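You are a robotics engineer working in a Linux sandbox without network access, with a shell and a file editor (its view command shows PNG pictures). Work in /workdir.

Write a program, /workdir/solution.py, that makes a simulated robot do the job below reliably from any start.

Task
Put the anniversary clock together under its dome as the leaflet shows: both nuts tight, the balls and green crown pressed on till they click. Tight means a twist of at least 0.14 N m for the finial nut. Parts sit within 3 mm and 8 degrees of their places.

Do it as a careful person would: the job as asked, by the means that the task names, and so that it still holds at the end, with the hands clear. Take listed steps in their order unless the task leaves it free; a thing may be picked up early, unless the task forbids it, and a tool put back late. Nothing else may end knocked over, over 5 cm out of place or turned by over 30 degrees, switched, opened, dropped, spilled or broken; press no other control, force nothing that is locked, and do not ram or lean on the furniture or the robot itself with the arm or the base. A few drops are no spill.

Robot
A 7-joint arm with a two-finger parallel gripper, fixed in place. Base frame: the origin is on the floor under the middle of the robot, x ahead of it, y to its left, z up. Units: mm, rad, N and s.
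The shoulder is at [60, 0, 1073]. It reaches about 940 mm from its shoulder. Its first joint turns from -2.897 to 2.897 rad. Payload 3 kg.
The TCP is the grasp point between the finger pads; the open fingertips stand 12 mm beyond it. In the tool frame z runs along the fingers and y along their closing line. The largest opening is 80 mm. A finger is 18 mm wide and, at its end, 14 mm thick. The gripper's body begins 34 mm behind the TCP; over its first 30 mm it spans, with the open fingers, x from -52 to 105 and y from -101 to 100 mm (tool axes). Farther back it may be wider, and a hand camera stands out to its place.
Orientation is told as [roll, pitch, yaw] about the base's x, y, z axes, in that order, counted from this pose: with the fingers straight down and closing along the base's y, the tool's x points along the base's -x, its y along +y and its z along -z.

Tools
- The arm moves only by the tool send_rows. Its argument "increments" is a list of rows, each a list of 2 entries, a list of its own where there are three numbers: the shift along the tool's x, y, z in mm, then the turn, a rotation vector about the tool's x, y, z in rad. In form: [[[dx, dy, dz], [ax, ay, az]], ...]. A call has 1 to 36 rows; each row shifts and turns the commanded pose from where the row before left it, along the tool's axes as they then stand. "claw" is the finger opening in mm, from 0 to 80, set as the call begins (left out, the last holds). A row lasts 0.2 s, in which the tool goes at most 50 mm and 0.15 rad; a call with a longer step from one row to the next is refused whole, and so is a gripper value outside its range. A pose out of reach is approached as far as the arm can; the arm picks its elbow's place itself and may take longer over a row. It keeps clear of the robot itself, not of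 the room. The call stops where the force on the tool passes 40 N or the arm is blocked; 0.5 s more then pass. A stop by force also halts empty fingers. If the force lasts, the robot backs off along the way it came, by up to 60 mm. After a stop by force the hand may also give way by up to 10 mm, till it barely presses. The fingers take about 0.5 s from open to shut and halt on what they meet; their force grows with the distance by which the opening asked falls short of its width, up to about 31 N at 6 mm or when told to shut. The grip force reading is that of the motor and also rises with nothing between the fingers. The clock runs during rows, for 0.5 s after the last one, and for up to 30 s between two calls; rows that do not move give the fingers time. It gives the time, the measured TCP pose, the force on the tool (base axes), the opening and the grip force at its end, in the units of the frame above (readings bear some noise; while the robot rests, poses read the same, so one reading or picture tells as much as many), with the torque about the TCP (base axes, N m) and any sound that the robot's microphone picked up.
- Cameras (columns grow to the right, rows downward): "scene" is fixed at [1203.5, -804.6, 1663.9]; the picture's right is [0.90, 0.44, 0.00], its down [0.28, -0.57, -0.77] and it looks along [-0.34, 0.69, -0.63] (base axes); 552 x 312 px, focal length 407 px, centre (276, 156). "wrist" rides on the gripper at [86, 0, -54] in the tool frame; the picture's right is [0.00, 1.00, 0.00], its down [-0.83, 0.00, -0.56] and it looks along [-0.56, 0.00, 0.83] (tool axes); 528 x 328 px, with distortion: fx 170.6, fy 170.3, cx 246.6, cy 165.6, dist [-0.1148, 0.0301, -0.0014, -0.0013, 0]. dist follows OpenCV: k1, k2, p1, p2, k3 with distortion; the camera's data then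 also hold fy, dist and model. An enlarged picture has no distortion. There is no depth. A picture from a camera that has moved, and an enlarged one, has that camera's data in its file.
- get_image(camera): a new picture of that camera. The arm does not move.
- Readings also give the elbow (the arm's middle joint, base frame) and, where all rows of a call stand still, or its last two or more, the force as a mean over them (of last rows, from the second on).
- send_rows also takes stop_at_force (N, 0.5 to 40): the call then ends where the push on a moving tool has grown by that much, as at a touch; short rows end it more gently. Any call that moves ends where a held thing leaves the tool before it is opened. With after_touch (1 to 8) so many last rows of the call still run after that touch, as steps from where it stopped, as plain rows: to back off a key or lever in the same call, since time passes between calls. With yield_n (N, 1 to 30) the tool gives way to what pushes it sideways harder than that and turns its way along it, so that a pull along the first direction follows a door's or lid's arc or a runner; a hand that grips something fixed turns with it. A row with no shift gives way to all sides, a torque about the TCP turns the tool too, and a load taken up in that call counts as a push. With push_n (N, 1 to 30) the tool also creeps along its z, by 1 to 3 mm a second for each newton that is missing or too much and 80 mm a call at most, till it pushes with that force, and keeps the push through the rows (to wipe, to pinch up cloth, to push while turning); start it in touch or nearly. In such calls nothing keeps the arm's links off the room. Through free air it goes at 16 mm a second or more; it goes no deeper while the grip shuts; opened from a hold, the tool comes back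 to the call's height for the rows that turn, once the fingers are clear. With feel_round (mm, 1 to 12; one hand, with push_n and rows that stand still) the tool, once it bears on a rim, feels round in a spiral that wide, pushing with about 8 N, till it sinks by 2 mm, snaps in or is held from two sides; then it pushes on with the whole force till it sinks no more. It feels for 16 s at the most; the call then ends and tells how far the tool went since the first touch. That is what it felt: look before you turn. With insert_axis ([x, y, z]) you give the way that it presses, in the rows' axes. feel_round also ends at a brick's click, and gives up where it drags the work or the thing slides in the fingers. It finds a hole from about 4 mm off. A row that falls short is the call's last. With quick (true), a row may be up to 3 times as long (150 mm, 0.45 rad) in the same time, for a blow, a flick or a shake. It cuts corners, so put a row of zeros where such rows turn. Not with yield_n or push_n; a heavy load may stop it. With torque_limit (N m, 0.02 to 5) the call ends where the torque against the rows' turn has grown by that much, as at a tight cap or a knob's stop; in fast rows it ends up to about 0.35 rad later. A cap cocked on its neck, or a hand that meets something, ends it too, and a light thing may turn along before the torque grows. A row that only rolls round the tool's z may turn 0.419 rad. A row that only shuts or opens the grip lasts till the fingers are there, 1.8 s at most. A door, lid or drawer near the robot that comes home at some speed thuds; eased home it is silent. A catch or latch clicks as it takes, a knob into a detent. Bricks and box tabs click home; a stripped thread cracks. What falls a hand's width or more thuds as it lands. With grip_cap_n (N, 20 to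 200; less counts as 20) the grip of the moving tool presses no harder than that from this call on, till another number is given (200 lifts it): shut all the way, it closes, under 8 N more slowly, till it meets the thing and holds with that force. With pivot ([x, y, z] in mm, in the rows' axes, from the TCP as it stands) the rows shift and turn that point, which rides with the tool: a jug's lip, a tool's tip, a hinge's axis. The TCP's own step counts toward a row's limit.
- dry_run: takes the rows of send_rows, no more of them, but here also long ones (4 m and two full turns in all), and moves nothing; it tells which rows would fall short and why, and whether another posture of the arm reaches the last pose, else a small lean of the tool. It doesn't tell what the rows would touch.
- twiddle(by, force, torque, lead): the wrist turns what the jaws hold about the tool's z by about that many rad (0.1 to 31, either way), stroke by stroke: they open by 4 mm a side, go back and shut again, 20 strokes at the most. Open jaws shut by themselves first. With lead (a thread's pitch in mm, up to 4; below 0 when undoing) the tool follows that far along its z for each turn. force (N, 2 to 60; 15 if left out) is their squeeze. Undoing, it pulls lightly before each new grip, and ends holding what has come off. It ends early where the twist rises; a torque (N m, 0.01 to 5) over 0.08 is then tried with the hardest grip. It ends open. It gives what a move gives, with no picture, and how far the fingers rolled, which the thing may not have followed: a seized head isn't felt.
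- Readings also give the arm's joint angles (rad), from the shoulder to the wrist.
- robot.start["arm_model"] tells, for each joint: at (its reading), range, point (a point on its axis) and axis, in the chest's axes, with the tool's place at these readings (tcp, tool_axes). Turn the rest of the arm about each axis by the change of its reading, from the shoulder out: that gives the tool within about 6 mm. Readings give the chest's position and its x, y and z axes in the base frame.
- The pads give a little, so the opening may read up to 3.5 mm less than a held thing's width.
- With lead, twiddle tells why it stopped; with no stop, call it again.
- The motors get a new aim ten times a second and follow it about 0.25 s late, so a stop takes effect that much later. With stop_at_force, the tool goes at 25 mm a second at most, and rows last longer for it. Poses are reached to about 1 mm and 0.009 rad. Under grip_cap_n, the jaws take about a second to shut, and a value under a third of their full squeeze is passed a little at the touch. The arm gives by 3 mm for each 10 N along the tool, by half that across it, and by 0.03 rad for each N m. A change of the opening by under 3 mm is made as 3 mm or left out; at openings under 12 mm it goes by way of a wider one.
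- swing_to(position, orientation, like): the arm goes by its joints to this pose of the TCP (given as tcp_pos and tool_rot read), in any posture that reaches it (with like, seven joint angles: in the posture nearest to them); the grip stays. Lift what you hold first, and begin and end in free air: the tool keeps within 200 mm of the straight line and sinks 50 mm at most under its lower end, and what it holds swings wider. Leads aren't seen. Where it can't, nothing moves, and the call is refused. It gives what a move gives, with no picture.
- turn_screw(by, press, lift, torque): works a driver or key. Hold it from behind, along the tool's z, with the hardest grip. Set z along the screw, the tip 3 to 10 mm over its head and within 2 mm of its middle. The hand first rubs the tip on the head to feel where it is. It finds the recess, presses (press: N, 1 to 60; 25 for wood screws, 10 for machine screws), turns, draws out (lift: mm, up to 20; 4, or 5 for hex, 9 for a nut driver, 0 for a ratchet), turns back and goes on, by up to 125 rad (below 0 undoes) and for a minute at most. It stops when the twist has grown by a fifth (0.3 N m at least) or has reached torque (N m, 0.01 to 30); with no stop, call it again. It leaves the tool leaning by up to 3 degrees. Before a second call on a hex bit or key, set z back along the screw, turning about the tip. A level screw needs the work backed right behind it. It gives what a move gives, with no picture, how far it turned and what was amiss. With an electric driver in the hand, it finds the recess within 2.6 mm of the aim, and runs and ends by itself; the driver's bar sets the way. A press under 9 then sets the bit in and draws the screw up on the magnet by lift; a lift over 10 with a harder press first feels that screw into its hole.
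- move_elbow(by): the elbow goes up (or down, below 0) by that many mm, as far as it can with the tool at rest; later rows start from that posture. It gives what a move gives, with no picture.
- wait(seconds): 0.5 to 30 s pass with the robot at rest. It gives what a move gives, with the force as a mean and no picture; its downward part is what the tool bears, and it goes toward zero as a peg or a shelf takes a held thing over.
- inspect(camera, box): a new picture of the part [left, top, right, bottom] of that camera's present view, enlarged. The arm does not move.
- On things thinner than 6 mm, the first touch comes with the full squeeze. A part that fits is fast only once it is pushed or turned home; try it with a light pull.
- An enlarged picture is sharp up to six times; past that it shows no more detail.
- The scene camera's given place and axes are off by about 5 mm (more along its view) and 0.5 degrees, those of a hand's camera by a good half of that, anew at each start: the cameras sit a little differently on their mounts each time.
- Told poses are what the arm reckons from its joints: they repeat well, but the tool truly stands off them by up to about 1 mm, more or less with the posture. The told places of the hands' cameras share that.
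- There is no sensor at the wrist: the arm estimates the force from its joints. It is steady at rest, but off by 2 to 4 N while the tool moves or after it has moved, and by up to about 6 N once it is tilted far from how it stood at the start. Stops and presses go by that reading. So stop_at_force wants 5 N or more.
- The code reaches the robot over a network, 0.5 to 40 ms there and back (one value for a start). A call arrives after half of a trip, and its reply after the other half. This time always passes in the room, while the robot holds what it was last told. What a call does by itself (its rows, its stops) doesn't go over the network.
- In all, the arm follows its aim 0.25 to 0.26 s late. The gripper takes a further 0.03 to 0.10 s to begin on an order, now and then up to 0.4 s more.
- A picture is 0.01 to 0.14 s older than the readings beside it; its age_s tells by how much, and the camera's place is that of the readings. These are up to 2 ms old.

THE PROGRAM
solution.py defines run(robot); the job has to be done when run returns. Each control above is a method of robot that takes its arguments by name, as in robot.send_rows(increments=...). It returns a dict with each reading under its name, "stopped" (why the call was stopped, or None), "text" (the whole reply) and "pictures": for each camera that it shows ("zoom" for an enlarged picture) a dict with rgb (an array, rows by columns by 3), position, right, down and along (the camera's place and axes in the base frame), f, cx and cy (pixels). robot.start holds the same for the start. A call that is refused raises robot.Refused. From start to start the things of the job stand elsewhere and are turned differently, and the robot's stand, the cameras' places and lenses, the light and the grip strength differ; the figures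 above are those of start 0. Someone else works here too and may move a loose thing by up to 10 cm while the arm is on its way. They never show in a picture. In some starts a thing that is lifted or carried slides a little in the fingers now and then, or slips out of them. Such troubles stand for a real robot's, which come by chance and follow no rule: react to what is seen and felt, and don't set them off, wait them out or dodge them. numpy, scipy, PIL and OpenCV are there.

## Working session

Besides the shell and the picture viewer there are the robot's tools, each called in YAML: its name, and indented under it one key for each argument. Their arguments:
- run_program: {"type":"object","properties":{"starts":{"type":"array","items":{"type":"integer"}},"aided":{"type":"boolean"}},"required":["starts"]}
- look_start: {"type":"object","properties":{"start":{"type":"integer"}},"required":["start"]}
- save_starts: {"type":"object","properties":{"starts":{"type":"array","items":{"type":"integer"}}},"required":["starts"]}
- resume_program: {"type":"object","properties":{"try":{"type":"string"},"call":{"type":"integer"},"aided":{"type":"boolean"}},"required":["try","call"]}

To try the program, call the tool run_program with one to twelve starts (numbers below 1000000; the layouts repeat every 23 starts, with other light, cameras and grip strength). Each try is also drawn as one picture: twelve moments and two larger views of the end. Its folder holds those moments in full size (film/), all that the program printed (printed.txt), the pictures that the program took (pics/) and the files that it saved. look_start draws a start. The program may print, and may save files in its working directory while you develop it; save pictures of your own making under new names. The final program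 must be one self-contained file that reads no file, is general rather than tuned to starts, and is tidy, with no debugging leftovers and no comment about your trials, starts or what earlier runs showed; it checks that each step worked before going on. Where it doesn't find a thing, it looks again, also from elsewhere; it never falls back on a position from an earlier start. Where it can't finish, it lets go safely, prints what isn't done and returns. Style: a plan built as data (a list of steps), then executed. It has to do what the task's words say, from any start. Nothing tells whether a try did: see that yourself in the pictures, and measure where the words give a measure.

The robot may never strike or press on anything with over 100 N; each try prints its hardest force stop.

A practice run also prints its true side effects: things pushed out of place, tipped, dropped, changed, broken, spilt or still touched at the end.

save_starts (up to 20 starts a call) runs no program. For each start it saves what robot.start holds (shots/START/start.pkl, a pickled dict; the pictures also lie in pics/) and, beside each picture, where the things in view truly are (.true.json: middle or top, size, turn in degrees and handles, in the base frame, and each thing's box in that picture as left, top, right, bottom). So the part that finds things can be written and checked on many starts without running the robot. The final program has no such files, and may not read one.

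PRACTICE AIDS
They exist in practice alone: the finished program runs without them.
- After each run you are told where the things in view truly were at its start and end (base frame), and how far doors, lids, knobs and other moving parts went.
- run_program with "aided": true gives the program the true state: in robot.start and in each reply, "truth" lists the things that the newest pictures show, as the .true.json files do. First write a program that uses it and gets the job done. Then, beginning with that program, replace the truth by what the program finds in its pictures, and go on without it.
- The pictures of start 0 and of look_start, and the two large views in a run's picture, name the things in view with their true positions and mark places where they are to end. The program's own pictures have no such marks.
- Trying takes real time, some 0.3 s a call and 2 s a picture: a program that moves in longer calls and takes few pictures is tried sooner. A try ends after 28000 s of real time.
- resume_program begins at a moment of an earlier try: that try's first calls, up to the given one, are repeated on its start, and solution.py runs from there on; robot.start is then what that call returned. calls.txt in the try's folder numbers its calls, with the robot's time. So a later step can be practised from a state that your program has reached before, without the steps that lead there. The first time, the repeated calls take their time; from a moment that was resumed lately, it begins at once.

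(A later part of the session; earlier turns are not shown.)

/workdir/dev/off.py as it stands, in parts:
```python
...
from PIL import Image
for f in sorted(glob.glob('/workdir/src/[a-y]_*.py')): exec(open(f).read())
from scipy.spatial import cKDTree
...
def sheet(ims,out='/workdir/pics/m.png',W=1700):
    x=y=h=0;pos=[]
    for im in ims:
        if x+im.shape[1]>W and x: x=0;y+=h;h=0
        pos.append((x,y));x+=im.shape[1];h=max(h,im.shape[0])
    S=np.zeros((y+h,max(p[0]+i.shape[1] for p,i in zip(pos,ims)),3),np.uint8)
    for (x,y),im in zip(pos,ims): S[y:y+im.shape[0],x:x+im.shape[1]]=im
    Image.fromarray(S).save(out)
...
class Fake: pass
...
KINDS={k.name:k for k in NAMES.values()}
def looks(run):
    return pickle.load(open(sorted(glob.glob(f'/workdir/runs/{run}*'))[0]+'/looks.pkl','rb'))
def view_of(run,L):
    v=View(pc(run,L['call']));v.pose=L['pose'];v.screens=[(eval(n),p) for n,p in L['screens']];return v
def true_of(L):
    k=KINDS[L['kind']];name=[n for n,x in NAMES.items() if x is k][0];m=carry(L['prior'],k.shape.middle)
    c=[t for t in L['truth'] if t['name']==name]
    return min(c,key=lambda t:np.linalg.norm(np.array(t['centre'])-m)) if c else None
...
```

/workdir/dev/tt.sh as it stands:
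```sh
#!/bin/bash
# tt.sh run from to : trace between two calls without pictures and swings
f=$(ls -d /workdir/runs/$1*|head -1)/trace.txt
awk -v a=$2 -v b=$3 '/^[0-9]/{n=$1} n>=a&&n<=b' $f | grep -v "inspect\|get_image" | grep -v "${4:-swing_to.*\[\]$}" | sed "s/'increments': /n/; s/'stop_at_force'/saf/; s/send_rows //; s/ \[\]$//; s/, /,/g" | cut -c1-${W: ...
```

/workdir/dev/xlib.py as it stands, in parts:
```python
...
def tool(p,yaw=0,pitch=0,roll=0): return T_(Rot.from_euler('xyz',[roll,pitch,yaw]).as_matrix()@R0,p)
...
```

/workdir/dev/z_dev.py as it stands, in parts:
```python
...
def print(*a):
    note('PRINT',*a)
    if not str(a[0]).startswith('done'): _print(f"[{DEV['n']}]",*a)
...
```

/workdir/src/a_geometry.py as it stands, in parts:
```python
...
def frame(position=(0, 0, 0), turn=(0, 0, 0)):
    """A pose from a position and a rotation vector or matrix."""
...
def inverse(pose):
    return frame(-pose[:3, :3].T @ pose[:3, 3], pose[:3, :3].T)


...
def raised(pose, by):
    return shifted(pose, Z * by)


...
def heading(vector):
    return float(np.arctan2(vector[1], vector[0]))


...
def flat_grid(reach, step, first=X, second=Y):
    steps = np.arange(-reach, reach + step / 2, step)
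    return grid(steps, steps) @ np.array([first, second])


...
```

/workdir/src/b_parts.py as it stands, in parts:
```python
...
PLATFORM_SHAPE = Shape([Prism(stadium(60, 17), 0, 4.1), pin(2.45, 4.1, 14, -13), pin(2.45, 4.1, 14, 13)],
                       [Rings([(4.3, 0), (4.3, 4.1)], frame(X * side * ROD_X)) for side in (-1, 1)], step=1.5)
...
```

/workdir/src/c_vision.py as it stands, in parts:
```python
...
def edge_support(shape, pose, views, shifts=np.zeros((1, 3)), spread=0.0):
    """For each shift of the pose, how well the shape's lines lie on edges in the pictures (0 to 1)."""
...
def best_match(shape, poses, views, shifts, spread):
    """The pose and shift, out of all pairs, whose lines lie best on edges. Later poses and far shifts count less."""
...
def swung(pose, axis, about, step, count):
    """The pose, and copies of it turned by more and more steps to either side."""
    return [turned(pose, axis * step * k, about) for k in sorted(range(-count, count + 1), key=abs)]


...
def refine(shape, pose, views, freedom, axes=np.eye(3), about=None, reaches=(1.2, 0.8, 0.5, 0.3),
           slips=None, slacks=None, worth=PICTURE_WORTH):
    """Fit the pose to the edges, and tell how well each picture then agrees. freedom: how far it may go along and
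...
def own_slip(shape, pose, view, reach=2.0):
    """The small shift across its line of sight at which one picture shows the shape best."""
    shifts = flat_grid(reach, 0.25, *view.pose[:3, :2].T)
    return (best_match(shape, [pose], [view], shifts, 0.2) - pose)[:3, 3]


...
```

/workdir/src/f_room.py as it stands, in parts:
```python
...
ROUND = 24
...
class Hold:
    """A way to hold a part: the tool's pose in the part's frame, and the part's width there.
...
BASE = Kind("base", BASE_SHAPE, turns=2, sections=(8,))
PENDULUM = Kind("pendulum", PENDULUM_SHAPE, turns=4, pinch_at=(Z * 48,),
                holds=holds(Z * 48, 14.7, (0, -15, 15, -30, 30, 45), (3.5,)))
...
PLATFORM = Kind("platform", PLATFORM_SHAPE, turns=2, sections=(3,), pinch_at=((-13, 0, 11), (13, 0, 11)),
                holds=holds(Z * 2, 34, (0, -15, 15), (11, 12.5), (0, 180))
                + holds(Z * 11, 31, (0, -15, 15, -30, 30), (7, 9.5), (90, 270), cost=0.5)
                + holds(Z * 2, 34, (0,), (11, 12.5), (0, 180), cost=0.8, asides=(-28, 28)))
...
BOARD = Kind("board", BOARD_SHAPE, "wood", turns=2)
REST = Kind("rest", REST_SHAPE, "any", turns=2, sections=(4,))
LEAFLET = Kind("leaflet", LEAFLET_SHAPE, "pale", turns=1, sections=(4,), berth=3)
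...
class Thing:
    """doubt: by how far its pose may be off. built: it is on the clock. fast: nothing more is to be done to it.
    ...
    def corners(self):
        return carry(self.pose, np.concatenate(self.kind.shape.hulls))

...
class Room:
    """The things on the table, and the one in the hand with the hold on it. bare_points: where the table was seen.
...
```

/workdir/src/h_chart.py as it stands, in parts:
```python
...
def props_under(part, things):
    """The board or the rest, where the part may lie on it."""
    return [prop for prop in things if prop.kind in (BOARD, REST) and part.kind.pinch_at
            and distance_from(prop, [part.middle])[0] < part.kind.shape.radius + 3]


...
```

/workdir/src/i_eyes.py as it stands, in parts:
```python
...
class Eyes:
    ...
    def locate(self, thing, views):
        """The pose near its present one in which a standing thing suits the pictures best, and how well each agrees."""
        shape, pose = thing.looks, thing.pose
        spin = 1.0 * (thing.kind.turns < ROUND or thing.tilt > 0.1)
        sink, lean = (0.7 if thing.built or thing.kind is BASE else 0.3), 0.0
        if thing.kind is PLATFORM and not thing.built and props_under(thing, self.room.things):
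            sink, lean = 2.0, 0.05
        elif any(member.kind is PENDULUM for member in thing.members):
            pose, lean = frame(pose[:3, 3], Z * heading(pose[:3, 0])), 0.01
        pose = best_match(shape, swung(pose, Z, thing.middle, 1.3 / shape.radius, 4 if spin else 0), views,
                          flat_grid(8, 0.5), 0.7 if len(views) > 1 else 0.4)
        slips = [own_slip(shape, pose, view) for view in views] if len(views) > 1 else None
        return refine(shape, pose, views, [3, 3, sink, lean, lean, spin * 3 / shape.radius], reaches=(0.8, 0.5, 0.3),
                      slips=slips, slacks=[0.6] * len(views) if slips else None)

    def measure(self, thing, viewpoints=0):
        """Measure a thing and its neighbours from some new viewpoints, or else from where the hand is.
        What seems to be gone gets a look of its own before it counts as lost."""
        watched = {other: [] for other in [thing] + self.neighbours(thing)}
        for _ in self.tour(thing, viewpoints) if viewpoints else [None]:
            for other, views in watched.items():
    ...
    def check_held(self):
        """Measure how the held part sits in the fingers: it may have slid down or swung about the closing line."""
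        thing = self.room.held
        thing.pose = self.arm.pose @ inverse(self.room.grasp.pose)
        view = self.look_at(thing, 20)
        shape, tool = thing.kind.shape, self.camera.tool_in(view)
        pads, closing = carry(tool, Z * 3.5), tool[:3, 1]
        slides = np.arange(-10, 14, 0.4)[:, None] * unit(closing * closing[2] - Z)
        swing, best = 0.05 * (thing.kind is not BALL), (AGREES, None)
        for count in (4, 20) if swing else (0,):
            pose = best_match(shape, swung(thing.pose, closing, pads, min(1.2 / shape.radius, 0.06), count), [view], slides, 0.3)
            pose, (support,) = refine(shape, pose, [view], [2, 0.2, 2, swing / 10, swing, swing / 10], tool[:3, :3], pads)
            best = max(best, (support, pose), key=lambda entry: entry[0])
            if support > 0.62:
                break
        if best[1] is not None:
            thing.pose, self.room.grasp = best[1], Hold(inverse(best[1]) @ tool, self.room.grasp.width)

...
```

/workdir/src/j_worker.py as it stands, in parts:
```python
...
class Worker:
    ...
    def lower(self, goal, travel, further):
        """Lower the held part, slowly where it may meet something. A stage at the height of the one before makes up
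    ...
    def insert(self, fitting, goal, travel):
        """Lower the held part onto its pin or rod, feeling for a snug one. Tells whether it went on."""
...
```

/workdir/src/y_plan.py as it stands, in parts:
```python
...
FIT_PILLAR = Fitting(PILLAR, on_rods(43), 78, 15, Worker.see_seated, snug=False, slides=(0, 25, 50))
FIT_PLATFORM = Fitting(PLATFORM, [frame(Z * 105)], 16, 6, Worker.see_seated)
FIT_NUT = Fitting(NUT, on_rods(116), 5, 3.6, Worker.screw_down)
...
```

```bash
cd /workdir; W=200 dev/tt.sh 043_start33 470 492 xxxx; echo ...; W=200 dev/tt.sh 043_start33 512 543 xxxx
```

```text
470 swing_to {} -> 657.3 [570.8,228.1,891.1] [-0.004,0.0,0.963] F[0.7,0.8,0.3] w29.8
471 swing_to {} -> 658.2 [583.9,233.2,891.3] [-0.002,0.002,0.965] F[0.9,-0.4,0.0] w29.8
474 swing_to {} -> 659.1 [571.0,227.5,891.7] [-0.004,-0.002,0.965] F[1.7,1.1,-0.3] w29.8
475 swing_to {} -> 663.3 [580.0,243.1,891.3] [0.002,0.002,-2.704] F[-1.0,-0.7,0.6] w29.8
476 swing_to {} -> 664.3 [613.3,259.2,891.3] [0.002,0.0,-2.705] F[1.5,-0.4,-2.1] w29.8
   # update platform 2 True [0.85,0.89] [595.73,249.94,742.77] ERR [-0.1,0.5,-1.2] tilt 4/4 yaw 142/142.0
   # update rest 2 True [0.82,0.86] [570.59,345.33,739.32] 
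   # move platform 0.1s ('cost',0.21,'slide',0,'open',48,48,'take z',[-0.02,0.06,-1.0],'put z',[0.0,0.0,-1.0],'in tool',[0.0,0.0,14.5])
479 {n2,'claw': 48.0} -> 666.2 [613.1,259.1,891.4] [0.002,0.002,-2.705] F[1.5,-0.2,-1.8] w47.8
480 swing_to {} -> 667.3 [580.0,243.5,891.9] [0.002,0.003,-2.705] F[2.1,-0.2,-0.2] w47.8
481 swing_to {} -> 673.6 [575.8,234.6,867.6] [0.033,0.054,-0.663] F[1.2,0.7,-1.4] w47.8
482 swing_to {} -> 674.5 [597.5,244.5,827.6] [0.037,0.059,-0.661] F[0.8,-0.7,-1.6] w47.8
   # update platform 1 True [0.84] [595.32,250.32,743.33] ERR [-0.5,1.0,-0.7] tilt 3/4 yaw 142/142.0
   # update rest 1 True [0.84] [570.97,345.45,739.08] 
485 {n3} -> 676.0 [596.5,248.0,782.5] [0.028,0.05,-0.663] F[-0.3,-0.3,-0.9] w47.8
486 {n10,saf: 8.0} -> 678.5 [595.0,250.0,758.6] [0.028,0.049,-0.662] F[1.0,0.1,0.4] w47.8
487 {n2,'claw': 0.0} -> 679.7 [595.0,249.9,758.6] [0.028,0.049,-0.662] F[1.0,0.1,0.5] w33.8
488 {n5} -> 681.2 [594.9,250.0,808.2] [0.027,0.051,-0.663] F[0.4,0.6,-3.1] w33.8
   # held platform [0.8] in tool [-1.28,-0.02,15.82] [0.0,0.0,-1.0] ERR [-0.1,-0.1,-1.5] tilt 3/4 yaw 142/142.0
   # move platform 0.0s ('cost',0.09,'slide',0,'open',34.0,48,'take z',[-0.02,0.05,-1.0],'put z',[-0.0,-0.0,-1.0],'in tool',[-1.3,-0.0,15.8])
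490 swing_to {} -> 682.7 [574.2,239.9,860.6] [0.031,0.047,-0.663] F[0.9,0.5,-1.0] w0.0 ['heard: thud','stopped: the held thing left the tool; the commanded pose is now the measured one']
   # PRINT trouble (lay the platform on the pillars): the arm was stopped on its way (the held thing left the tool; the commanded pose is now the measured one)
   # STATE 490
491 {n2,'claw': 80.0} -> 684.0 [574.2,240.1,860.5] [0.03,0.047,-0.662] F[1.0,0.6,-1.3] w80.1
492 swing_to {} -> 685.0 [564.2,235.5,860.8] [0.031,0.047,-0.662] F[2.3,-0.1,-0.7] w80.1
...
512 swing_to {} -> 693.9 [452.1,490.5,985.3] [-0.005,0.002,0.897] F[1.1,0.5,-1.7] w80.1
514 swing_to {} -> 699.0 [507.4,558.3,985.1] [0.002,-0.002,-2.245] F[0.2,-0.3,-0.9] w80.1
   # update base 2 True [0.81,0.79] [479.95,524.13,739.13] ERR [-0.0,0.1,-1.4] tilt 0/0 yaw 47/-132.0
516 swing_to {} -> 701.4 [445.6,480.7,985.7] [0.002,0.0,-2.245] F[0.8,-1.0,0.0] w80.1
517 swing_to {} -> 704.1 [571.1,217.0,882.9] [-0.003,-0.002,2.01] F[1.9,-0.3,-1.4] w80.1
518 swing_to {} -> 704.9 [579.0,220.6,882.6] [-0.002,0.0,2.012] F[0.3,0.6,-0.9] w80.1
521 swing_to {} -> 710.1 [561.9,257.9,882.8] [0.0,-0.004,-1.133] F[0.6,0.2,-1.2] w80.1
   # update platform 2 True [0.85,0.69] [568.86,238.71,735.13] ERR [0.1,0.4,-4.9] tilt 4/0 yaw 148/146.0
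   # update rest 2 True [0.88,0.88] [570.79,345.08,739.28] 
   # move platform 0.1s ('cost',1.02,'slide',0,'open',45,45,'take z',[-0.03,0.05,-1.0],'put z',[0.0,0.0,-1.0],'in tool',[0.0,0.0,20.5])
524 {n2,'claw': 45.0} -> 712.0 [562.0,257.8,882.8] [0.0,-0.004,-1.131] F[0.7,0.1,-1.1] w45.1
525 swing_to {} -> 715.8 [571.9,234.3,825.8] [0.056,-0.027,1.004] F[0.2,-0.4,-0.6] w45.1
   # update platform 1 True [0.75] [569.32,239.99,736.29] ERR [0.4,1.7,-3.7] tilt 3/0 yaw 148/146.0
   # update rest 1 True [0.83] [570.65,344.87,739.74] 
528 {n3} -> 717.3 [570.2,238.2,782.2] [0.031,-0.032,1.004] F[0.5,0.5,-0.9] w45.1
529 {n9,saf: 8.0} -> 719.6 [568.7,239.1,758.3] [0.028,-0.03,1.004] F[-0.6,-1.6,2.9] w44.9
530 {n2,'claw': 0.0} -> 720.8 [570.0,239.3,758.2] [0.026,-0.031,1.001] F[-1.4,0.5,3.7] w31.1
531 {n5} -> 722.3 [568.4,238.9,806.2] [0.033,-0.03,1.002] F[0.0,-0.2,-3.6] w31.1
   # held platform [0.7] in tool [0.54,-0.01,19.55] [-0.01,-0.01,-1.0] ERR [0.0,0.9,-1.2] tilt 2/0 yaw 147/145.0
   # move platform 0.0s ('cost',0.18,'slide',0,'open',31.0,45,'take z',[-0.01,0.04,-1.0],'put z',[-0.01,0.01,-1.0],'in tool',[0.5,-0.0,19.6])
533 swing_to {} -> 723.5 [562.3,236.3,863.1] [0.033,-0.03,1.002] F[0.6,-0.7,-2.5] w31.1
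534 swing_to {} -> 725.4 [433.6,467.5,915.2] [-0.003,-0.009,2.396] F[1.3,-0.9,-1.6] w30.8
535 swing_to {} -> 726.7 [480.0,524.9,915.0] [-0.005,-0.01,2.403] F[0.6,0.3,-1.8] w30.8
   # held platform [0.41] in tool [0.19,-0.08,20.86] [-0.01,-0.01,-1.0] ERR [-0.9,1.0,-1.9] tilt 0/2 yaw -133/-138.0
   # update base 1 True [0.78] [479.94,524.13,738.73] ERR [-0.1,0.1,-1.8] tilt 0/0 yaw 48/-132.0
538 {n4,saf: 8.0} -> 729.2 [479.9,524.0,884.6] [-0.012,-0.012,2.403] F[1.1,-0.1,-1.6] w30.8
539 {n1,saf: 8.0} -> 730.0 [479.9,523.9,884.7] [-0.012,-0.012,2.403] F[1.1,0.0,-1.5] w30.8
540 {n12,saf: 6.0} -> 732.9 [479.6,524.2,880.8] [-0.012,-0.012,2.403] F[-0.5,-0.4,0.5] w30.6 ["stopped in row 12: the force on the tool changed by as much as was asked; the commanded pose now lies on 
   # lower -> 16.21 ERR [-1.2,1.5,-1.1] tilt 0/5 yaw -133/-139.0
541 {n22,saf: 8.0} -> 734.9 [479.6,524.2,880.8] [-0.012,-0.012,2.403] F[0.1,0.0,0.1] w30.6 ["stopped in row 7: the force on the tool changed by as much as was asked; the commanded pose now lies on the
542 {n5,'push_n': 8,'feel_round': 4,'insert_axis': [0.01,0.01,1.0]} -> 740.9 [483.9,523.1,875.5] [-0.012,-0.012,2.403] F[1.3,0.4,0.5] w0.0 ['the tool went since the first touch: [4.2,-1.1,-5.3]','stop
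   # insert TROUBLE the platform slipped out of the fingers
   # PRINT trouble (lay the platform on the pillars): the platform slipped out of the fingers
   # STATE 542
543 {n2,'claw': 80.0} -> 742.3 [483.9,523.1,875.6] [-0.012,-0.012,2.403] F[1.4,0.3,0.4] w80.1
```

```bash
cd /workdir && cat > /tmp/v.py <<'E'
import sys;sys.path.insert(0,'/workdir/dev')
from off import *
fs=sorted(glob.glob('/workdir/runs/043_start33/film/*.png'))
im=Image.open('/workdir/runs/043_start33/film.png').convert('RGB');im=np.array(im)[600:]
sheet([im])
E
OMP_NUM_THREADS=1 python3 /tmp/v.py
```

```text
(no output)
```

View /workdir/pics/m.png

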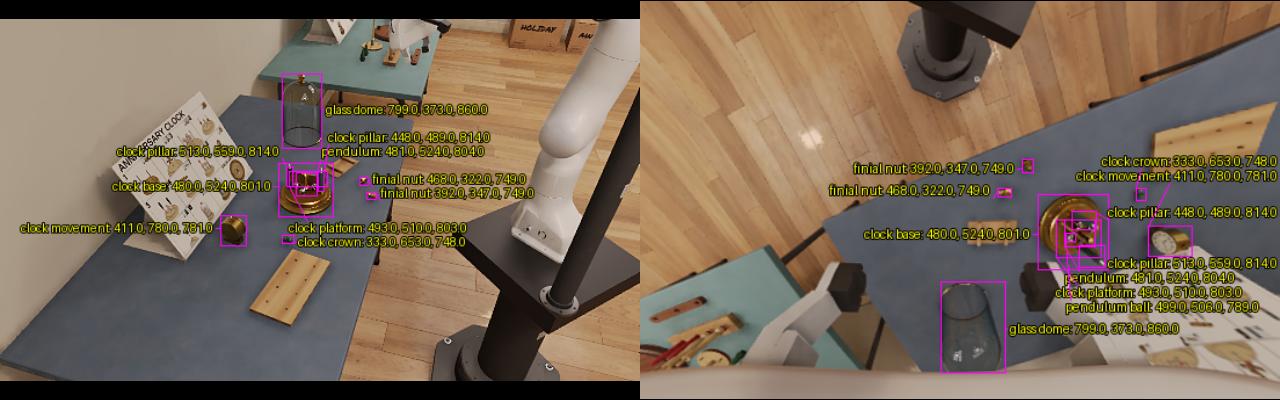

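```bash
cd /workdir && for r in runs/03[4-9]* runs/04*; do grep -H "move platform" $r/trace.txt | grep -v "'open', 48" | grep -v "'open', 34" | cut -c1-190; done; cat src/h_chart.py | sed -n 95,213p
```

```text
runs/037_start0/trace.txt:   # move platform 0.0s None
runs/037_start0/trace.txt:   # move platform 0.3s ('cost', 2.04, 'slide', 0.0, 'open', 52, 52, 'take z', [0.48, -0.13, -0.87], 'put z', [-0.29, 0.41, -0.87], 'in tool', [-4.8, 6.9, 20.4])
runs/038_start13/trace.txt:   # move platform 0.2s ('cost', 0.98, 'slide', 0, 'open', 45, 45, 'take z', [0.07, -0.35, -0.93], 'put z', [0.0, 0.0, -1.0], 'in tool', [0.0, 0.0, 18.0])
runs/038_start13/trace.txt:   # move platform 0.0s ('cost', 0.35, 'slide', 0, 'open', 31, 45, 'take z', [0.09, -0.36, -0.93], 'put z', [-0.01, 0.24, -0.97], 'in tool', [3.3, -0.1, 19.7])
runs/038_start3/trace.txt:   # move platform 0.1s ('cost', 0.91, 'slide', 0, 'open', 45, 45, 'take z', [-0.2, 0.1, -0.97], 'put z', [0.0, 0.0, -1.0], 'in tool', [0.0, 0.0, 20.5])
runs/038_start3/trace.txt:   # move platform 0.0s ('cost', 0.15, 'slide', 0, 'open', 31, 45, 'take z', [-0.2, 0.11, -0.97], 'put z', [-0.0, 0.01, -1.0], 'in tool', [0.6, -0.2, 19.6])
runs/039_start0/trace.txt:   # move platform 0.0s None
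runs/039_start0/trace.txt:   # move platform 0.4s ('cost', 2.0, 'slide', 0.0, 'open', 52, 52, 'take z', [0.48, -0.13, -0.87], 'put z', [0.29, -0.41, -0.87], 'in tool', [4.7, -6.9, 20.4])
runs/039_start0/trace.txt:   # move platform 0.0s None
runs/039_start0/trace.txt:   # move platform 0.2s ('cost', 2.75, 'slide', 0.0, 'open', 49, 49, 'take z', [0.62, -0.17, -0.77], 'put z', [0.46, -0.45, -0.77], 'in tool', [2.5, 4.2, 21.5])
runs/039_start1/trace.txt:   # move platform 0.1s ('cost', 0.53, 'slide', 0, 'open', 41, 48, 'take z', [0.11, 0.05, -0.99], 'put z', [0.0, 0.0, -1.0], 'in tool', [0.0, 0.0, 14.5])
runs/040_start18/trace.txt:   # move platform 0.1s ('cost', 1.18, 'slide', 0, 'open', 45, 45, 'take z', [0.23, -0.2, -0.95], 'put z', [0.26, 0.02, -0.97], 'in tool', [2.8, -0.0, 20.1])
runs/040_start18/trace.txt:   # move platform 0.0s ('cost', 0.31, 'slide', 0, 'open', 31.0, 45, 'take z', [0.24, -0.19, -0.95], 'put z', [0.24, 0.03, -0.97], 'in tool', [3.7, -0.3, 20.8])
runs/040_start22/trace.txt:   # move platform 0.1s ('cost', 0.79, 'slide', 0, 'open', 45, 45, 'take z', [0.0, 0.0, -1.0], 'put z', [0.0, 0.0, -1.0], 'in tool', [0.0, 0.0, 20.5])
runs/040_start22/trace.txt:   # move platform 0.0s ('cost', 0.11, 'slide', 0, 'open', 31.0, 45, 'take z', [-0.0, 0.0, -1.0], 'put z', [-0.01, -0.01, -1.0], 'in tool', [0.4, 0.1, 20.5])
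runs/041_start0/trace.txt:   # move platform 0.0s None
runs/041_start0/trace.txt:   # move platform 0.5s ('cost', 3.67, 'slide', 0.0, 'open', 46, 46, 'take z', [0.48, -0.13, -0.87], 'put z', [0.29, -0.41, -0.87], 'in tool', [4.7, -7.9, 23.4])
runs/041_start13/trace.txt:   # move platform 0.2s ('cost', 1.09, 'slide', 0, 'open', 45, 45, 'take z', [0.15, -0.19, -0.97], 'put z', [-0.01, 0.26, -0.97], 'in tool', [-2.8, 0.0, 20.1])
runs/041_start13/trace.txt:   # move platform 0.0s ('cost', 0.29, 'slide', 0, 'open', 31.0, 45, 'take z', [0.12, -0.27, -0.96], 'put z', [0.0, 0.23, -0.97], 'in tool', [-0.3, 0.1, 20.4])
runs/041_start9/trace.txt:   # move platform 0.1s ('cost', 0.86, 'slide', 0, 'open', 45, 45, 'take z', [0.0, 0.0, -1.0], 'put z', [0.0, 0.0, -1.0], 'in tool', [0.0, 0.0, 18.0])
runs/041_start9/trace.txt:   # move platform 0.0s ('cost', 0.25, 'slide', 0, 'open', 31.0, 45, 'take z', [0.0, 0.0, -1.0], 'put z', [0.01, 0.0, -1.0], 'in tool', [1.9, 0.1, 17.8])
runs/042_start19/trace.txt:   # move platform 0.1s ('cost', 0.84, 'slide', 0, 'open', 45, 45, 'take z', [0.07, 0.04, -1.0], 'put z', [0.0, 0.0, -1.0], 'in tool', [0.0, 0.0, 20.5])
runs/042_start19/trace.txt:   # move platform 0.0s ('cost', 0.15, 'slide', 0, 'open', 31.0, 45, 'take z', [0.06, 0.04, -1.0], 'put z', [-0.01, -0.01, -1.0], 'in tool', [-0.1, 0.2, 20.5])
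runs/043_start24/trace.txt:   # move platform 0.1s ('cost', 0.95, 'slide', 0, 'open', 45, 45, 'take z', [0.07, 0.07, -1.0], 'put z', [0.0, 0.0, -1.0], 'in tool', [0.0, 0.0, 20.5])
runs/043_start24/trace.txt:   # move platform 0.0s ('cost', 0.24, 'slide', 0, 'open', 31.0, 45, 'take z', [0.08, 0.07, -0.99], 'put z', [-0.0, 0.13, -0.99], 'in tool', [0.4, -0.4, 19.1])
runs/043_start33/trace.txt:   # move platform 0.1s ('cost', 1.02, 'slide', 0, 'open', 45, 45, 'take z', [-0.03, 0.05, -1.0], 'put z', [0.0, 0.0, -1.0], 'in tool', [0.0, 0.0, 20.5])
runs/043_start33/trace.txt:   # move platform 0.0s ('cost', 0.18, 'slide', 0, 'open', 31.0, 45, 'take z', [-0.01, 0.04, -1.0], 'put z', [-0.01, 0.01, -1.0], 'in tool', [0.5, -0.0, 19.6])
runs/043_start41/trace.txt:   # move platform 0.1s ('cost', 1.21, 'slide', 0, 'open', 45, 45, 'take z', [0.24, -0.2, -0.95], 'put z', [0.26, 0.02, -0.97], 'in tool', [2.8, -0.0, 20.1])
runs/043_start41/trace.txt:   # move platform 0.0s ('cost', 0.35, 'slide', 0, 'open', 31.0, 45, 'take z', [0.25, -0.2, -0.95], 'put z', [0.26, 0.03, -0.97], 'in tool', [3.4, -0.3, 19.9])
        elif kind is LEAFLET:
            along, behind, _ = carry(inverse(pose), points).T
            outside = np.where(behind < 15, np.maximum(np.abs(along) - LEAFLET_SHAPE.high[0], -behind), np.inf)
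        else:
            outside = kind.shape.outside(pose, points)
        return [np.float32(zone / max(zone.sum(), 1)).reshape(len(steps), -1).T
                for zone in (outside < 0, (outside > 3) & (outside < 10))]

    def sites(self, kind, boards):
        """The likeliest places for things of this kind, each as how well its colour fits and the poses worth a try."""
        colours = kind.colour, "ground" if kind.holds and kind.colour != "any" else "table"
        cells = grid(*[np.arange(size) * self.CELL for size in self.size], [BOARD_TOP / 2]) + self.origin
        on_board = np.zeros(self.size[::-1], bool)
        for board in boards:
            on_board |= (BOARD_SHAPE.outside(board.pose, cells, 0) < 0).reshape(self.size).T

        @functools.cache
        def layer(colour, height):
            low = self.layer(colour, height)
            return np.where(on_board, self.layer(colour, height + BOARD_TOP), low) if boards else low

        choices, maps = [], []
        for rest in kind.rests:
            for poses in yaw_groups(kind, rest):
                pose = poses[len(poses) // 2]
                top = Thing(kind, pose).corners[:, 2].max()
                heights = kind.sections or ([8] if top < 25 else [3, round(0.5 * top), round(0.9 * top)])
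                maps.append(sum(cv2.filter2D(layer(colour, height), -1, weights, borderType=cv2.BORDER_CONSTANT)
                                for height in heights
                                for colour, weights in zip(colours, self.stencil(kind, pose, height))) / len(heights) - 1)
                choices.append(poses)
        maps = np.array(maps)
        best, found = maps.max(0), []
        while len(found) < kind.count + 4 and best.max() > 0.55 * (found[kind.count - 1][0] if len(found) >= kind.count else 0.1):
            row, column = np.unravel_index(np.argmax(best), best.shape)
            place = self.origin + np.array([column, row, 0]) * self.CELL
            fits = maps[:, max(row - 1, 0):row + 2, max(column - 1, 0):column + 2].max((1, 2))
            found.append((best[row, column], [shifted(pose, place) for poses, fit in zip(choices, fits)
                                              if fit > 0.8 * fits.max() for pose in poses]))
            cv2.circle(best, (int(column), int(row)), int(max(0.8 * kind.shape.radius, 15) / self.CELL), -1.0, -1)
        return found

    def views_of(self, thing):
        """The pictures that show most of a thing, and how many whole pictures of it they come to."""
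        points = carry(thing.pose, thing.kind.shape.skin[::7])
        shares = np.array([(view.shows(view.project(points)) * sample(clear, view.project(points))).mean()
                           for view, clear in zip(self.views, self.clear)])
        order = np.argsort(-shares * [view.scale(thing.middle) ** 0.3 for view in self.views])
        order = order[(np.cumsum(shares[order]) < 3.2) & (shares[order] > 0.3 * shares.max())]
        return [self.views[index] for index in order], shares[order].sum()


def yaw_groups(kind, rest):
    """A resting thing's poses at all its different headings, in groups that look much alike from afar."""
    turns = kind.turns if rest is UPRIGHT else 1
    if turns == ROUND:
        return [[resting(kind.shape, rest)]]
    reach = np.linalg.norm(Thing(kind, resting(kind.shape, rest)).corners[:, :2], axis=1).max()
    groups = int(np.clip(reach / 2, 12, 60) / turns + 0.5)
    steps = groups * int(np.ceil(2 * np.pi * max(reach, 15) / (5 * turns * groups)))
    return np.reshape([resting(kind.shape, frame(turn=Z * 2 * np.pi * k / (turns * steps)) @ rest)
                       for k in range(steps)], (groups, -1, 4, 4))


def props_under(part, things):
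    """The board or the rest, where the part may lie on it."""
    return [prop for prop in things if prop.kind in (BOARD, REST) and part.kind.pinch_at
            and distance_from(prop, [part.middle])[0] < part.kind.shape.radius + 3]


def identify(kind, poses, views, props):
    """The pose, near one of the given ones or on a prop above it, that suits the edges best, and how well."""
    shape = kind.shape
    loose = 1.0 * (bool(props) and kind is PLATFORM)
    lifts = np.arange(0, 20, 3.0) if loose else [0] + [BOARD_TOP for prop in props if prop.kind is BOARD]
    shifts = np.concatenate([flat_grid(6 + 0.15 * min(shape.radius, 50), 1.5) + Z * lift for lift in lifts])
    support = np.array([edge_support(shape, pose, views, shifts, 1.0) for pose in poses])
    tries = []
    for row in np.argsort(-support.max(1))[:3]:
        pose = shifted(poses[row], shifts[np.argmax(support[row])])
        spin = 0.1 * (kind.turns < ROUND or pose[2, 2] < 0.9)
        tries.append(refine(shape, pose, views, [3, 3, 4 * loose, 0.2 * loose, 0.2 * loose, spin],
                            reaches=(4.0, 2.0, 1.0, 0.6)[1 - int(loose or kind is LEAFLET):], worth=25)[0])
    return max(((edge_support(shape, pose, views)[0], pose) for pose in tries), key=lambda pair: pair[0])


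def candidates(chart, kind, room):
    """Things of this kind that the chart may show, each with a score from its colour and its edges."""
    found = []
    for fit, poses in chart.sites(kind, room.all(BOARD)):
        guess = Thing(kind, poses[0])
        views, sightings = chart.views_of(guess)
        support, pose = identify(kind, poses, views, props_under(guess, room.standing()))
        thing = Thing(kind, pose, doubt=GLIMPSED)
        mistakes = sum(other.kind is kind and gap(other.middle, thing.middle) < 6 for other in room.mistaken)
        if not kind.holds or gap(thing.middle, (0, 0)) < FARTHEST:
            found.append((support * min(sightings, 2) / 2 + fit - 0.3 * mistakes, thing))
    return found


def overlap(first, second):
    """Whether two things would stand in one another."""
    small, large = sorted((first, second), key=lambda thing: thing.kind.shape.radius)
    if gap(small.middle, large.middle) < 12 and not {small.kind, large.kind} & {BOARD, REST}:
        return True
    return (large.kind.shape.outside(large.pose, carry(small.pose, small.kind.shape.skin)) < -1).mean() > 0.15


SEARCH_ROUNDS = ((LEAFLET, BASE, BOARD, DOME), (REST, MOVEMENT), (PLATFORM, PENDULUM, PILLAR), (CROWN, NUT, FOOT, BALL))


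def search(chart, room, wanted, least):
    """Add to the room what it lacks of the wanted kinds and scores well enough in the chart, large things first."""
    for kinds in SEARCH_ROUNDS:
        chart.cover(room.standing())
        found = [entry for kind in room.missing(kinds) if kind in wanted for entry in candidates(chart, kind, room)]
        for score, thing in sorted(found, key=lambda entry: -entry[0]):
            if score > least and room.missing([thing.kind]) and not any(overlap(thing, other) for other in room.standing()):
                room.things.append(thing)
```

```bash
cd /workdir && sed -n '/^def swung/,/^def own_slip/p' src/c_vision.py | head -120; for r in 038_start13 038_start3 040_start18 040_start22 041_start13 041_start9 042_start19 043_start24 043_start41; do echo "$r $(awk '/===== lay the/{p=1} /===== screw nut 1/{p=0} p' runs/$r/trace.txt | grep -o ' w3[01]\.[0-9]' | uniq | tr -d '\n') | $(grep 'held platform' runs/$r/trace.txt | sed 's/.*platform \(\[[0-9.]*\]\).*tilt/\1/' | tr '\n' ';')"; done
```

```text
def swung(pose, axis, about, step, count):
    """The pose, and copies of it turned by more and more steps to either side."""
    return [turned(pose, axis * step * k, about) for k in sorted(range(-count, count + 1), key=abs)]


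def edge_equations(view, shape, pose, outline, reach, about, worth):
    """Linear equations (rows, misses in mm, weights) for the small shift and turn that put lines on edges.
    Errors along a picture's edges go together, so it counts for no more than worth points."""
    points, ways = carry(pose, outline[0]), outline[1] @ pose[:3, :3].T
    pixels, normals = view.across(points, ways)
    scale = view.scale(carry(pose, shape.middle))
    offsets, trust = view.edge_offsets(pixels, normals, max(reach * scale, 1.0))
    slopes = np.stack([((view.project(points + 0.1 * axis) - pixels) * normals).sum(1) for axis in np.eye(3)], 1)
    slopes /= 0.1 * scale
    misses = offsets / scale
    weights = trust / (1 + (misses / max(0.6 * reach, 0.6 / scale)) ** 2) ** 2 * view.shows(pixels)
    return np.c_[slopes, np.cross(points - about, slopes)], misses, weights * min(1.0, worth / max(len(points), 1))


def damped_step(rows, misses, weights, gone):
    """Solve edge equations for unknowns that are expected to stay within 1 of where they began."""
    weighted = rows.T * weights / EDGE_NOISE ** 2
    return np.linalg.solve(weighted @ rows + np.eye(len(gone)), weighted @ misses - gone)


def own_outline(view, shape, pose):
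    points, ways = view.outline(shape, pose)
    return carry(inverse(pose), points), ways @ pose[:3, :3]


def refine(shape, pose, views, freedom, axes=np.eye(3), about=None, reaches=(1.2, 0.8, 0.5, 0.3),
           slips=None, slacks=None, worth=PICTURE_WORTH):
    """Fit the pose to the edges, and tell how well each picture then agrees. freedom: how far it may go along and
    about the given axes. Each picture may see it shifted by a slip of its own, of about that picture's slack."""
    count = len(views)
    slacks = np.repeat([0.01] * count if slacks is None else slacks, 3)
    basis = block_diag(np.kron(np.eye(2), axes) * freedom, np.diag(slacks))
    pivot = shape.middle if about is None else carry(inverse(pose), about)
    slips = np.zeros((count, 3)) if slips is None else np.array(slips)
    gone = np.r_[np.zeros(6), slips.ravel() / slacks]
    for reach in reaches:
        outlines = {index: own_outline(view, shape, shifted(pose, slips[index])) for index, view in enumerate(views)}
        outlines = {index: outline for index, outline in outlines.items() if len(outline[0]) > 5}
        for _ in range(3 if outlines else 0):
            about, equations = carry(pose, pivot), []
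            for index, outline in outlines.items():
                rows, misses, weights = edge_equations(views[index], shape, shifted(pose, slips[index]), outline,
                                                       reach, about, worth)
                equations.append((np.c_[rows, np.kron(np.eye(count)[index], rows[:, :3])] @ basis, misses, weights))
            step = damped_step(*joined(equations), gone)
            gone, step = gone + step, basis @ step
            pose, slips = shifted(turned(pose, step[3:6], about), step[:3]), slips + step[6:].reshape(-1, 3)
    return pose, [edge_support(shape, shifted(pose, slip), [view])[0] for view, slip in zip(views, slips)]


def own_slip(shape, pose, view, reach=2.0):
038_start13  w30.8 | [0.72] 35/36 yaw 174/-6.0;[0.78] 0/0 yaw -179/1.0;
038_start3  w30.1 w30.7 | [0.8] 13/13 yaw 63/63.0;[0.8] 0/0 yaw 132/132.0;
040_start18  w30.1 w30.7 | [0.79] 5/4 yaw 39/-141.0;[0.78] 0/1 yaw 94/-86.0;
040_start22  w30.8 | [0.8] 1/0 yaw 140/-39.0;[0.76] 0/1 yaw 135/-45.0;
041_start13  w30.4 w30.8 | [0.79] 29/31 yaw 175/-4.0;[0.74] 1/2 yaw -178/2.0;
041_start9  w30.0 w31.0 | [0.83] 0/0 yaw 130/-50.0;[0.79] 1/0 yaw 129/-51.0;
042_start19  w30.6 | [0.84] 4/4 yaw 45/-135.0;[0.8] 1/1 yaw 137/-43.0;
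043_start24  w30.0 w30.7 | [0.82] 3/4 yaw 152/151.0;[0.78] 1/1 yaw 180/179.0;
043_start41  w30.4 | [0.8] 5/4 yaw 40/-141.0;[0.78] 0/1 yaw 95/-86.0;
```

```bash
cd /workdir && for r in runs/03[4-9]* runs/04*; do awk -v r=$r '/===== /{step=$0} /feel_round/{print r, step}' $r/trace.txt; done | sed 's/ *# =====//' | awk '{$1="";print}' | sort | uniq -c; cat > /tmp/e10.py <<'E'
def rep(f,a,b):
    p='/workdir/src/'+f;s=open(p).read();assert s.count(a)==1,(f,a[:60],s.count(a));open(p,'w').write(s.replace(a,b))
rep('i_eyes.py','''        """Measure how the held part sits in the fingers: it may have slid down or swung about the closing line."""
''','''        """Measure how the held part sits in the fingers: it may have slid down or swung about the closing line.
        The platform, held by its pins, may also have twisted."""
''')
rep('i_eyes.py','''        for count in (4, 20) if swing else (0,):
            pose = best_match(shape, swung(thing.pose, closing, pads, min(1.2 / shape.radius, 0.06), count), [view], slides, 0.3)
            pose, (support,) = refine(shape, pose, [view], [2, 0.2, 2, swing / 10, swing, swing / 10], tool[:3, :3], pads)
''','''        searches = [(closing, 4, swing / 10), (closing, 20, swing / 10)] if swing else [(closing, 0, 0.0)]
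        for axis, count, twist in searches + [(tool[:3, 2], 12, swing)] * (thing.kind is PLATFORM):
            pose = best_match(shape, swung(thing.pose, axis, pads, min(1.2 / shape.radius, 0.06), count), [view], slides, 0.3)
            pose, (support,) = refine(shape, pose, [view], [2, 0.2, 2, twist, swing, twist], tool[:3, :3], pads)
''')
rep('i_eyes.py','''        """The pose near its present one in which a standing thing suits the pictures best, and how well each agrees."""
        shape, pose = thing.looks, thing.pose
        spin = 1.0 * (thing.kind.turns < ROUND or thing.tilt > 0.1)
        sink, lean = (0.7 if thing.built or thing.kind is BASE else 0.3), 0.0
        if thing.kind is PLATFORM and not thing.built and props_under(thing, self.room.things):
            sink, lean = 2.0, 0.05
        elif any(member.kind is PENDULUM for member in thing.members):
            pose, lean = frame(pose[:3, 3], Z * heading(pose[:3, 0])), 0.01
        pose = best_match(shape, swung(pose, Z, thing.middle, 1.3 / shape.radius, 4 if spin else 0), views,
                          flat_grid(8, 0.5), 0.7 if len(views) > 1 else 0.4)
        slips = [own_slip(shape, pose, view) for view in views] if len(views) > 1 else None
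        return refine(shape, pose, views, [3, 3, sink, lean, lean, spin * 3 / shape.radius], reaches=(0.8, 0.5, 0.3),
                      slips=slips, slacks=[0.6] * len(views) if slips else None)
''','''        """The pose near its present one in which a standing thing suits the pictures best, and how well each agrees.
        Beside the board or the rest, the platform may lean on it or lie flat."""
        shape, spin = thing.looks, 1.0 * (thing.kind.turns < ROUND or thing.tilt > 0.1)
        level_pose = frame(thing.pose[:3, 3], Z * heading(thing.pose[:3, 0]))

        def fitted(pose, sink, lean):
            pose = best_match(shape, swung(pose, Z, thing.middle, 1.3 / shape.radius, 4 if spin else 0), views,
                              flat_grid(8, 0.5), 0.7 if len(views) > 1 else 0.4)
            slips = [own_slip(shape, pose, view) for view in views] if len(views) > 1 else None
            return refine(shape, pose, views, [3, 3, sink, lean, lean, spin * 3 / shape.radius], reaches=(0.8, 0.5, 0.3),
                          slips=slips, slacks=[0.6] * len(views) if slips else None)

        if thing.kind is PLATFORM and not thing.built and props_under(thing, self.room.things):
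            flat = raised(level_pose, self.room.table - level_pose[2, 3])
            return max(fitted(thing.pose, 2.0, 0.05), fitted(flat, 0.3, 0.0), key=lambda fit: np.mean(fit[1]))
        if any(member.kind is PENDULUM for member in thing.members):
            return fitted(level_pose, 0.7, 0.01)
        return fitted(thing.pose, 0.7 if thing.built or thing.kind is BASE else 0.3, 0.0)
''')
E
python3 /tmp/e10.py; sed -n '/^def state/,$p' dev/off.py; cat dev/aid.py | head -20
```

```text
      6 
      6  lay the platform on the pillars
      2  press ball 1 onto the pendulum
      2  press ball 2 onto the pendulum
      1  press ball 3 onto the pendulum
      3  press ball 4 onto the pendulum
      4  press the crown onto the movement
     10  put the pendulum on the centre pin
      8  screw nut 1 tight
     10  screw nut 2 tight
      1  stand the movement on the platform
def state(run,call):
    """a Worker restored from a saved state (no robot)"""
    d=sorted(glob.glob(f'/workdir/runs/{run}*'))[0]
    SS=pickle.load(open(d+'/states.pkl','rb'));S=SS[call]
    pics={}
    for c in('scene','wrist'):
        f=f'/workdir/start0/pics/000_{c}.png';p=json.load(open(f[:-4]+'.json'));p['rgb']=np.array(Image.open(f).convert('RGB'));pics[c]=p
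    r=Fake();r.start={**S['start'],**S['reply'],'pictures':pics}
    w=Worker(r);K={k.name:k for k in NAMES.values()};dec=lambda d:Thing(**dict(d,kind=K[d['kind']]));r=w.room
    r.things=[dec(d) for d in S['things']];r.lost=[dec(d) for d in S['lost']];r.held=None if S['held'] is None else r.things[S['held']]
    r.grasp=S['grasp'] and Hold(**S['grasp']);r.table=S['table'];r.bare_points=S['bare'];w.camera.error=S['error'];w.camera.mounts=S['mounts'];w.eyes.sector=S['sector'];w.arm.aim=S['aim'];w.S=S
    return w

NAMES={'clock base':BASE,'pendulum':PENDULUM,'pillar foot':FOOT,'clock pillar':PILLAR,'clock platform':PLATFORM,'clock movement':MOVEMENT,'glass dome':DOME,'pendulum ball':BALL,'finial nut':NUT,'clock crown':CROWN,'clock parts board':BOARD,'platform rest':REST,'clock leaflet':LEAFLET}
def true_things(truth):
    out=[]
    for t in {(t['name'],tuple(t['centre'])):t for t in truth}.values():
        k=NAMES[t['name']];R=Rotation.from_euler('ZY',[t['yaw'],t['tilt']],degrees=True).as_matrix()
        pose=frame(np.array(t['centre'])-R@np.array([0,0,t['size'][2]/2]),R)
        if t['tilt']==0: pose[2,3]=t['foot_top_z'][0]
        if k is LEAFLET: pose=frame(t['centre'],Z*np.radians(t['yaw']))@frame(-k.shape.middle)
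        out.append(Thing(k,pose))
    return out
class Traced:
    """dev: logs each call to trace.txt"""
    def __init__(s,robot):
        s.r=robot;s.start=robot.start;s.Refused=robot.Refused;s.f=open('trace.txt','w');s.n=0
        if 'wrist' not in s.start.get('pictures',{}): s.start=dict(s.start,pictures=robot.get_image(camera='wrist')['pictures'])
    def __getattr__(s,name):
        def call(**k):
            s.n+=1
            try: r=getattr(s.r,name)(**k)
```

```bash
cd /workdir && grep -B4 -A3 "feel_round" runs/0{3[4-9],4}*/trace.txt | grep "insert -> .* platform\|lower ->" | grep -B1 platform | cut -c1-150; cat > /tmp/t1.py <<'E'
import sys;sys.path.insert(0,'/workdir/dev')
from off import *
import itertools as it
runs=sorted(os.path.basename(d) for d in glob.glob('/workdir/runs/04*'))
for run in runs:
    try: LL=looks(run)
    except Exception as e: continue
    P=[L for L in LL if L['kind']=='platform']
    # loose, multi-view
    grp=[list(g) for k,g in it.groupby([L for L in P if L['why']=='measure' and not L['built']],key=lambda L:L['prior'].tobytes())]
    for g in grp:
        t=true_of(g[0])
        if t is None: continue
        e=Fake();e.room=Room();e.room.table=g[0]['table']
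        e.room.things=[Thing(KINDS[n.split('_')[0].lower()],p) for n,p in g[0]['screens'] if n in('REST_SHAPE','BOARD_SHAPE')]
        th=Thing(PLATFORM,g[0]['prior'])
        if not props_under(th,e.room.things): continue
        pose,s=Eyes.locate(e,th,[view_of(run,L) for L in g]);th.pose=pose
        print(run,g[0]['call'],len(g),np.round(s,2),'err',(th.middle-t['centre']).round(1),'tilt %.0f/%s'%(np.degrees(th.tilt),t['tilt']))
run='043_start33'
for L in looks(run):
    if L['kind']=='platform' and L['held']:
        e=Fake();e.room=Room();th=Thing(PLATFORM,L['prior']);e.room.held=th;e.room.grasp=Hold(inverse(L['prior'])@L['tool'],31)
        e.arm=Fake();e.arm.pose=L['tool'];v=view_of(run,L);e.look_at=lambda *a:v;e.camera=Fake();e.camera.tool_in=lambda v:L['tool']
        Eyes.check_held(e);t=true_of(L)
        print(L['call'],edge_support(PLATFORM_SHAPE,th.pose,[v]),(th.middle-t['centre']).round(1),np.degrees(th.tilt).round(1),t['tilt'],np.degrees(heading(th.pose[:3,0])).round(1),t['yaw'])
E
OMP_NUM_THREADS=1 python3 /tmp/t1.py
```

```text
runs/039_start1/trace.txt-   # lower -> 12.05 ERR [-0.6, -0.9, -1.8] tilt 0/6 yaw 179/179.0
runs/039_start1/trace.txt-   # insert -> True platform [0.17, -0.11, -3.25]
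040_start1 559 2 [0.83 0.84] err [ 0.7  0.2 -1.7] tilt 4/4
040_start1 566 1 [0.84] err [ 0.8 -0.3 -4.4] tilt 0/4
040_start18 731 2 [0.84 0.89] err [ 0.4  0.6 -1.2] tilt 4/4
040_start18 745 1 [0.82] err [-0.1  0.8 -1.4] tilt 5/4
041_start13 471 2 [0.84 0.36] err [-0.2 -0.6 -0.3] tilt 26/36
041_start13 482 1 [0.82] err [-0.4 -0.1  0.6] tilt 31/36
042_start12 445 2 [0.83 0.83] err [ 1.5 -1.7  0.8] tilt 21/22
042_start12 454 1 [0.82] err [ 2.4 -1.3  0.3] tilt 21/22
042_start19 454 2 [0.85 0.87] err [-0.4  0.5 -0.2] tilt 5/5
042_start19 467 1 [0.85] err [-0.5  0.7 -0.2] tilt 4/5
043_start24 590 2 [0.87 0.8 ] err [-0.1  2.3 -4. ] tilt 0/4
043_start24 597 1 [0.84] err [ 1.   2.5 -4.1] tilt 0/4
043_start33 472 2 [0.85 0.89] err [-0.1  0.5 -1.2] tilt 4/4
043_start33 483 1 [0.84] err [-0.5  1.  -0.7] tilt 3/4
043_start33 519 2 [0.86 0.91] err [ 0.1 -0.  -0.6] tilt 0/0
043_start33 526 1 [0.84] err [-0.  -0.4 -0.5] tilt 0/0
043_start41 692 2 [0.83 0.84] err [ 0.5 -0.3 -1.5] tilt 5/4
043_start41 699 1 [0.82] err [ 0.3 -0.4 -0.9] tilt 5/4
489 [0.8] [-0.1 -0.1 -1.5] 3.0 4 141.9 142.0
532 [0.7] [ 0.   0.9 -1.2] 2.4 0 147.4 145.0
536 [0.8] [ 0.3 -0.1 -0.7] 1.7 2 -137.7 -138.0
```

```bash
cd /workdir && cat > /tmp/e11.py <<'E'
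def rep(f,a,b):
    p='/workdir/src/'+f;s=open(p).read();assert s.count(a)==1,(f,a[:60],s.count(a));open(p,'w').write(s.replace(a,b))
rep('i_eyes.py','''            flat = raised(level_pose, self.room.table - level_pose[2, 3])
            return max(fitted(thing.pose, 2.0, 0.05), fitted(flat, 0.3, 0.0), key=lambda fit: np.mean(fit[1]))
''','''            pose, supports = fitted(fitted(thing.pose, 2.0, 0.05)[0], 2.0, 0.05)
            if Thing(PLATFORM, pose).corners[:, 2].min() > self.room.table - 3.5:
                return pose, supports
            return fitted(raised(level_pose, self.room.table - level_pose[2, 3]), 0.3, 0.0)
''')
rep('i_eyes.py','''            if support > 0.62:
''','''            if support > (0.76 if thing.kind is PLATFORM else 0.62):
''')
rep('y_plan.py','16, 6, Worker.see_seated)','16, 6, Worker.see_seated, snug=False)')
E
python3 /tmp/e11.py; sed -i "s/^run='043_start33'/for run in runs:/; s/^for L in looks(run):/  for L in (looks(run) if os.path.exists(f'\/workdir\/runs\/{run}\/looks.pkl') else []):/; s/print(L\['call'\],edge_support/print(run,L['call'],edge_support/" /tmp/t1.py; OMP_NUM_THREADS=1 python3 /tmp/t1.py | awk 'NR<=18 || NR%2==0 || /start33/' | cut -c1-80
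```

```text
040_start1 559 2 [0.83 0.84] err [ 0.7 -0.2 -0.9] tilt 4/4
040_start1 566 1 [0.82] err [ 1.5 -0.9  0. ] tilt 4/4
040_start18 731 2 [0.84 0.89] err [ 0.4  0.5 -1.5] tilt 4/4
040_start18 745 1 [0.82] err [-0.1  0.6 -1.5] tilt 5/4
041_start13 471 2 [0.85 0.44] err [0.  0.6 0.6] tilt 27/36
041_start13 482 1 [0.8] err [-0.2  0.1  0.4] tilt 33/36
042_start12 445 2 [0.83 0.83] err [ 1.5 -1.7  0.8] tilt 21/22
042_start12 454 1 [0.82] err [ 1.9 -1.2 -1.3] tilt 22/22
042_start19 454 2 [0.85 0.87] err [-0.3  0.4 -0.5] tilt 5/5
042_start19 467 1 [0.85] err [-0.6  0.7 -0.1] tilt 4/5
043_start24 590 2 [0.78 0.77] err [-0.2  1.3 -4.1] tilt 6/4
043_start24 597 1 [0.76] err [ 0.1  0.1 -3.1] tilt 6/4
043_start33 472 2 [0.85 0.89] err [-0.1  0.5 -1.2] tilt 4/4
043_start33 483 1 [0.84] err [-0.5  1.  -0.7] tilt 3/4
043_start33 519 2 [0.86 0.91] err [ 0.1 -0.  -0.6] tilt 0/0
043_start33 526 1 [0.79] err [ 0.1  0.7 -2.2] tilt 1/0
043_start41 692 2 [0.84 0.84] err [ 0.4 -0.  -1. ] tilt 5/4
043_start41 699 1 [0.82] err [ 0.  -0.2 -0.5] tilt 5/4
040_start1 575 [0.72] [ 0.5 -0.6 -1. ] 0.5 1 179.7 180.0
040_start14 1034 [0.71] [ 0.1  0.2 -1.1] 0.3 1 -48.7 -49.0
040_start18 755 [0.78] [-0.6 -0.4 -1.6] 0.3 1 94.2 -86.0
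040_start21 478 [0.7] [ 0.2  0.4 -1.1] 0.5 1 27.8 -152.0
040_start22 578 [0.76] [ 0.7 -0.7  0.8] 0.5 1 134.6 -45.0
040_start7 887 [0.74] [ 1.   0.6 -2.7] 0.1 1 42.2 -138.0
041_start0 678 [0.74] [ 0.5 -1.2 -1.1] 0.6 1 -58.5 -58.0
041_start11 501 [0.75] [-0.1 -0.  -1.9] 0.2 1 -59.4 121.0
041_start13 492 [0.74] [ 0.3 -0.   0.6] 1.2 2 -178.5 2.0
041_start14 543 [0.72] [ 0.1 -0.3 -1.1] 0.2 1 -49.1 -49.0
041_start6 449 [0.74] [-0.6  0.5 -1.7] 0.1 1 109.7 110.0
041_start9 526 [0.79] [0.1 0.2 0.4] 0.6 0 128.7 -51.0
042_start12 464 [0.77] [ 1.5 -0.7 -0.8] 0.1 1 33.6 -146.0
042_start17 535 [0.75] [ 0.1 -0.3 -1.2] 0.5 1 159.8 -20.0
042_start19 477 [0.8] [-0.6  0.4  0.2] 0.8 1 136.9 -43.0
042_start29 525 [0.76] [-0.3  0.3 -0.8] 0.3 1 109.5 109.0
042_start43 474 [0.78] [ 0.3 -0.5 -1.4] 0.3 0 148.6 149.0
043_start16 468 [0.75] [ 0.3 -0.2 -1.6] 0.1 1 93.2 93.0
043_start24 607 [0.78] [ 0.7 -0.  -0.3] 0.6 1 179.6 179.0
043_start30 764 [0.73] [-0.3 -0.4 -1.7] 0.1 1 41.9 -138.0
043_start33 489 [0.8] [-0.1 -0.1 -1.5] 3.0 4 141.9 142.0
043_start33 532 [0.78] [-0.6 -0.3 -0.1] 0.8 0 145.7 145.0
043_start33 536 [0.8] [ 0.3 -0.1 -0.7] 1.7 2 -137.7 -138.0
043_start38 1839 [0.8] [-1.1 -0.3 -1.4] 0.9 0 95.5 -85.0
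043_start41 705 [0.8] [-0.5  0.7 -0.9] 4.8 4 39.6 -141.0
```

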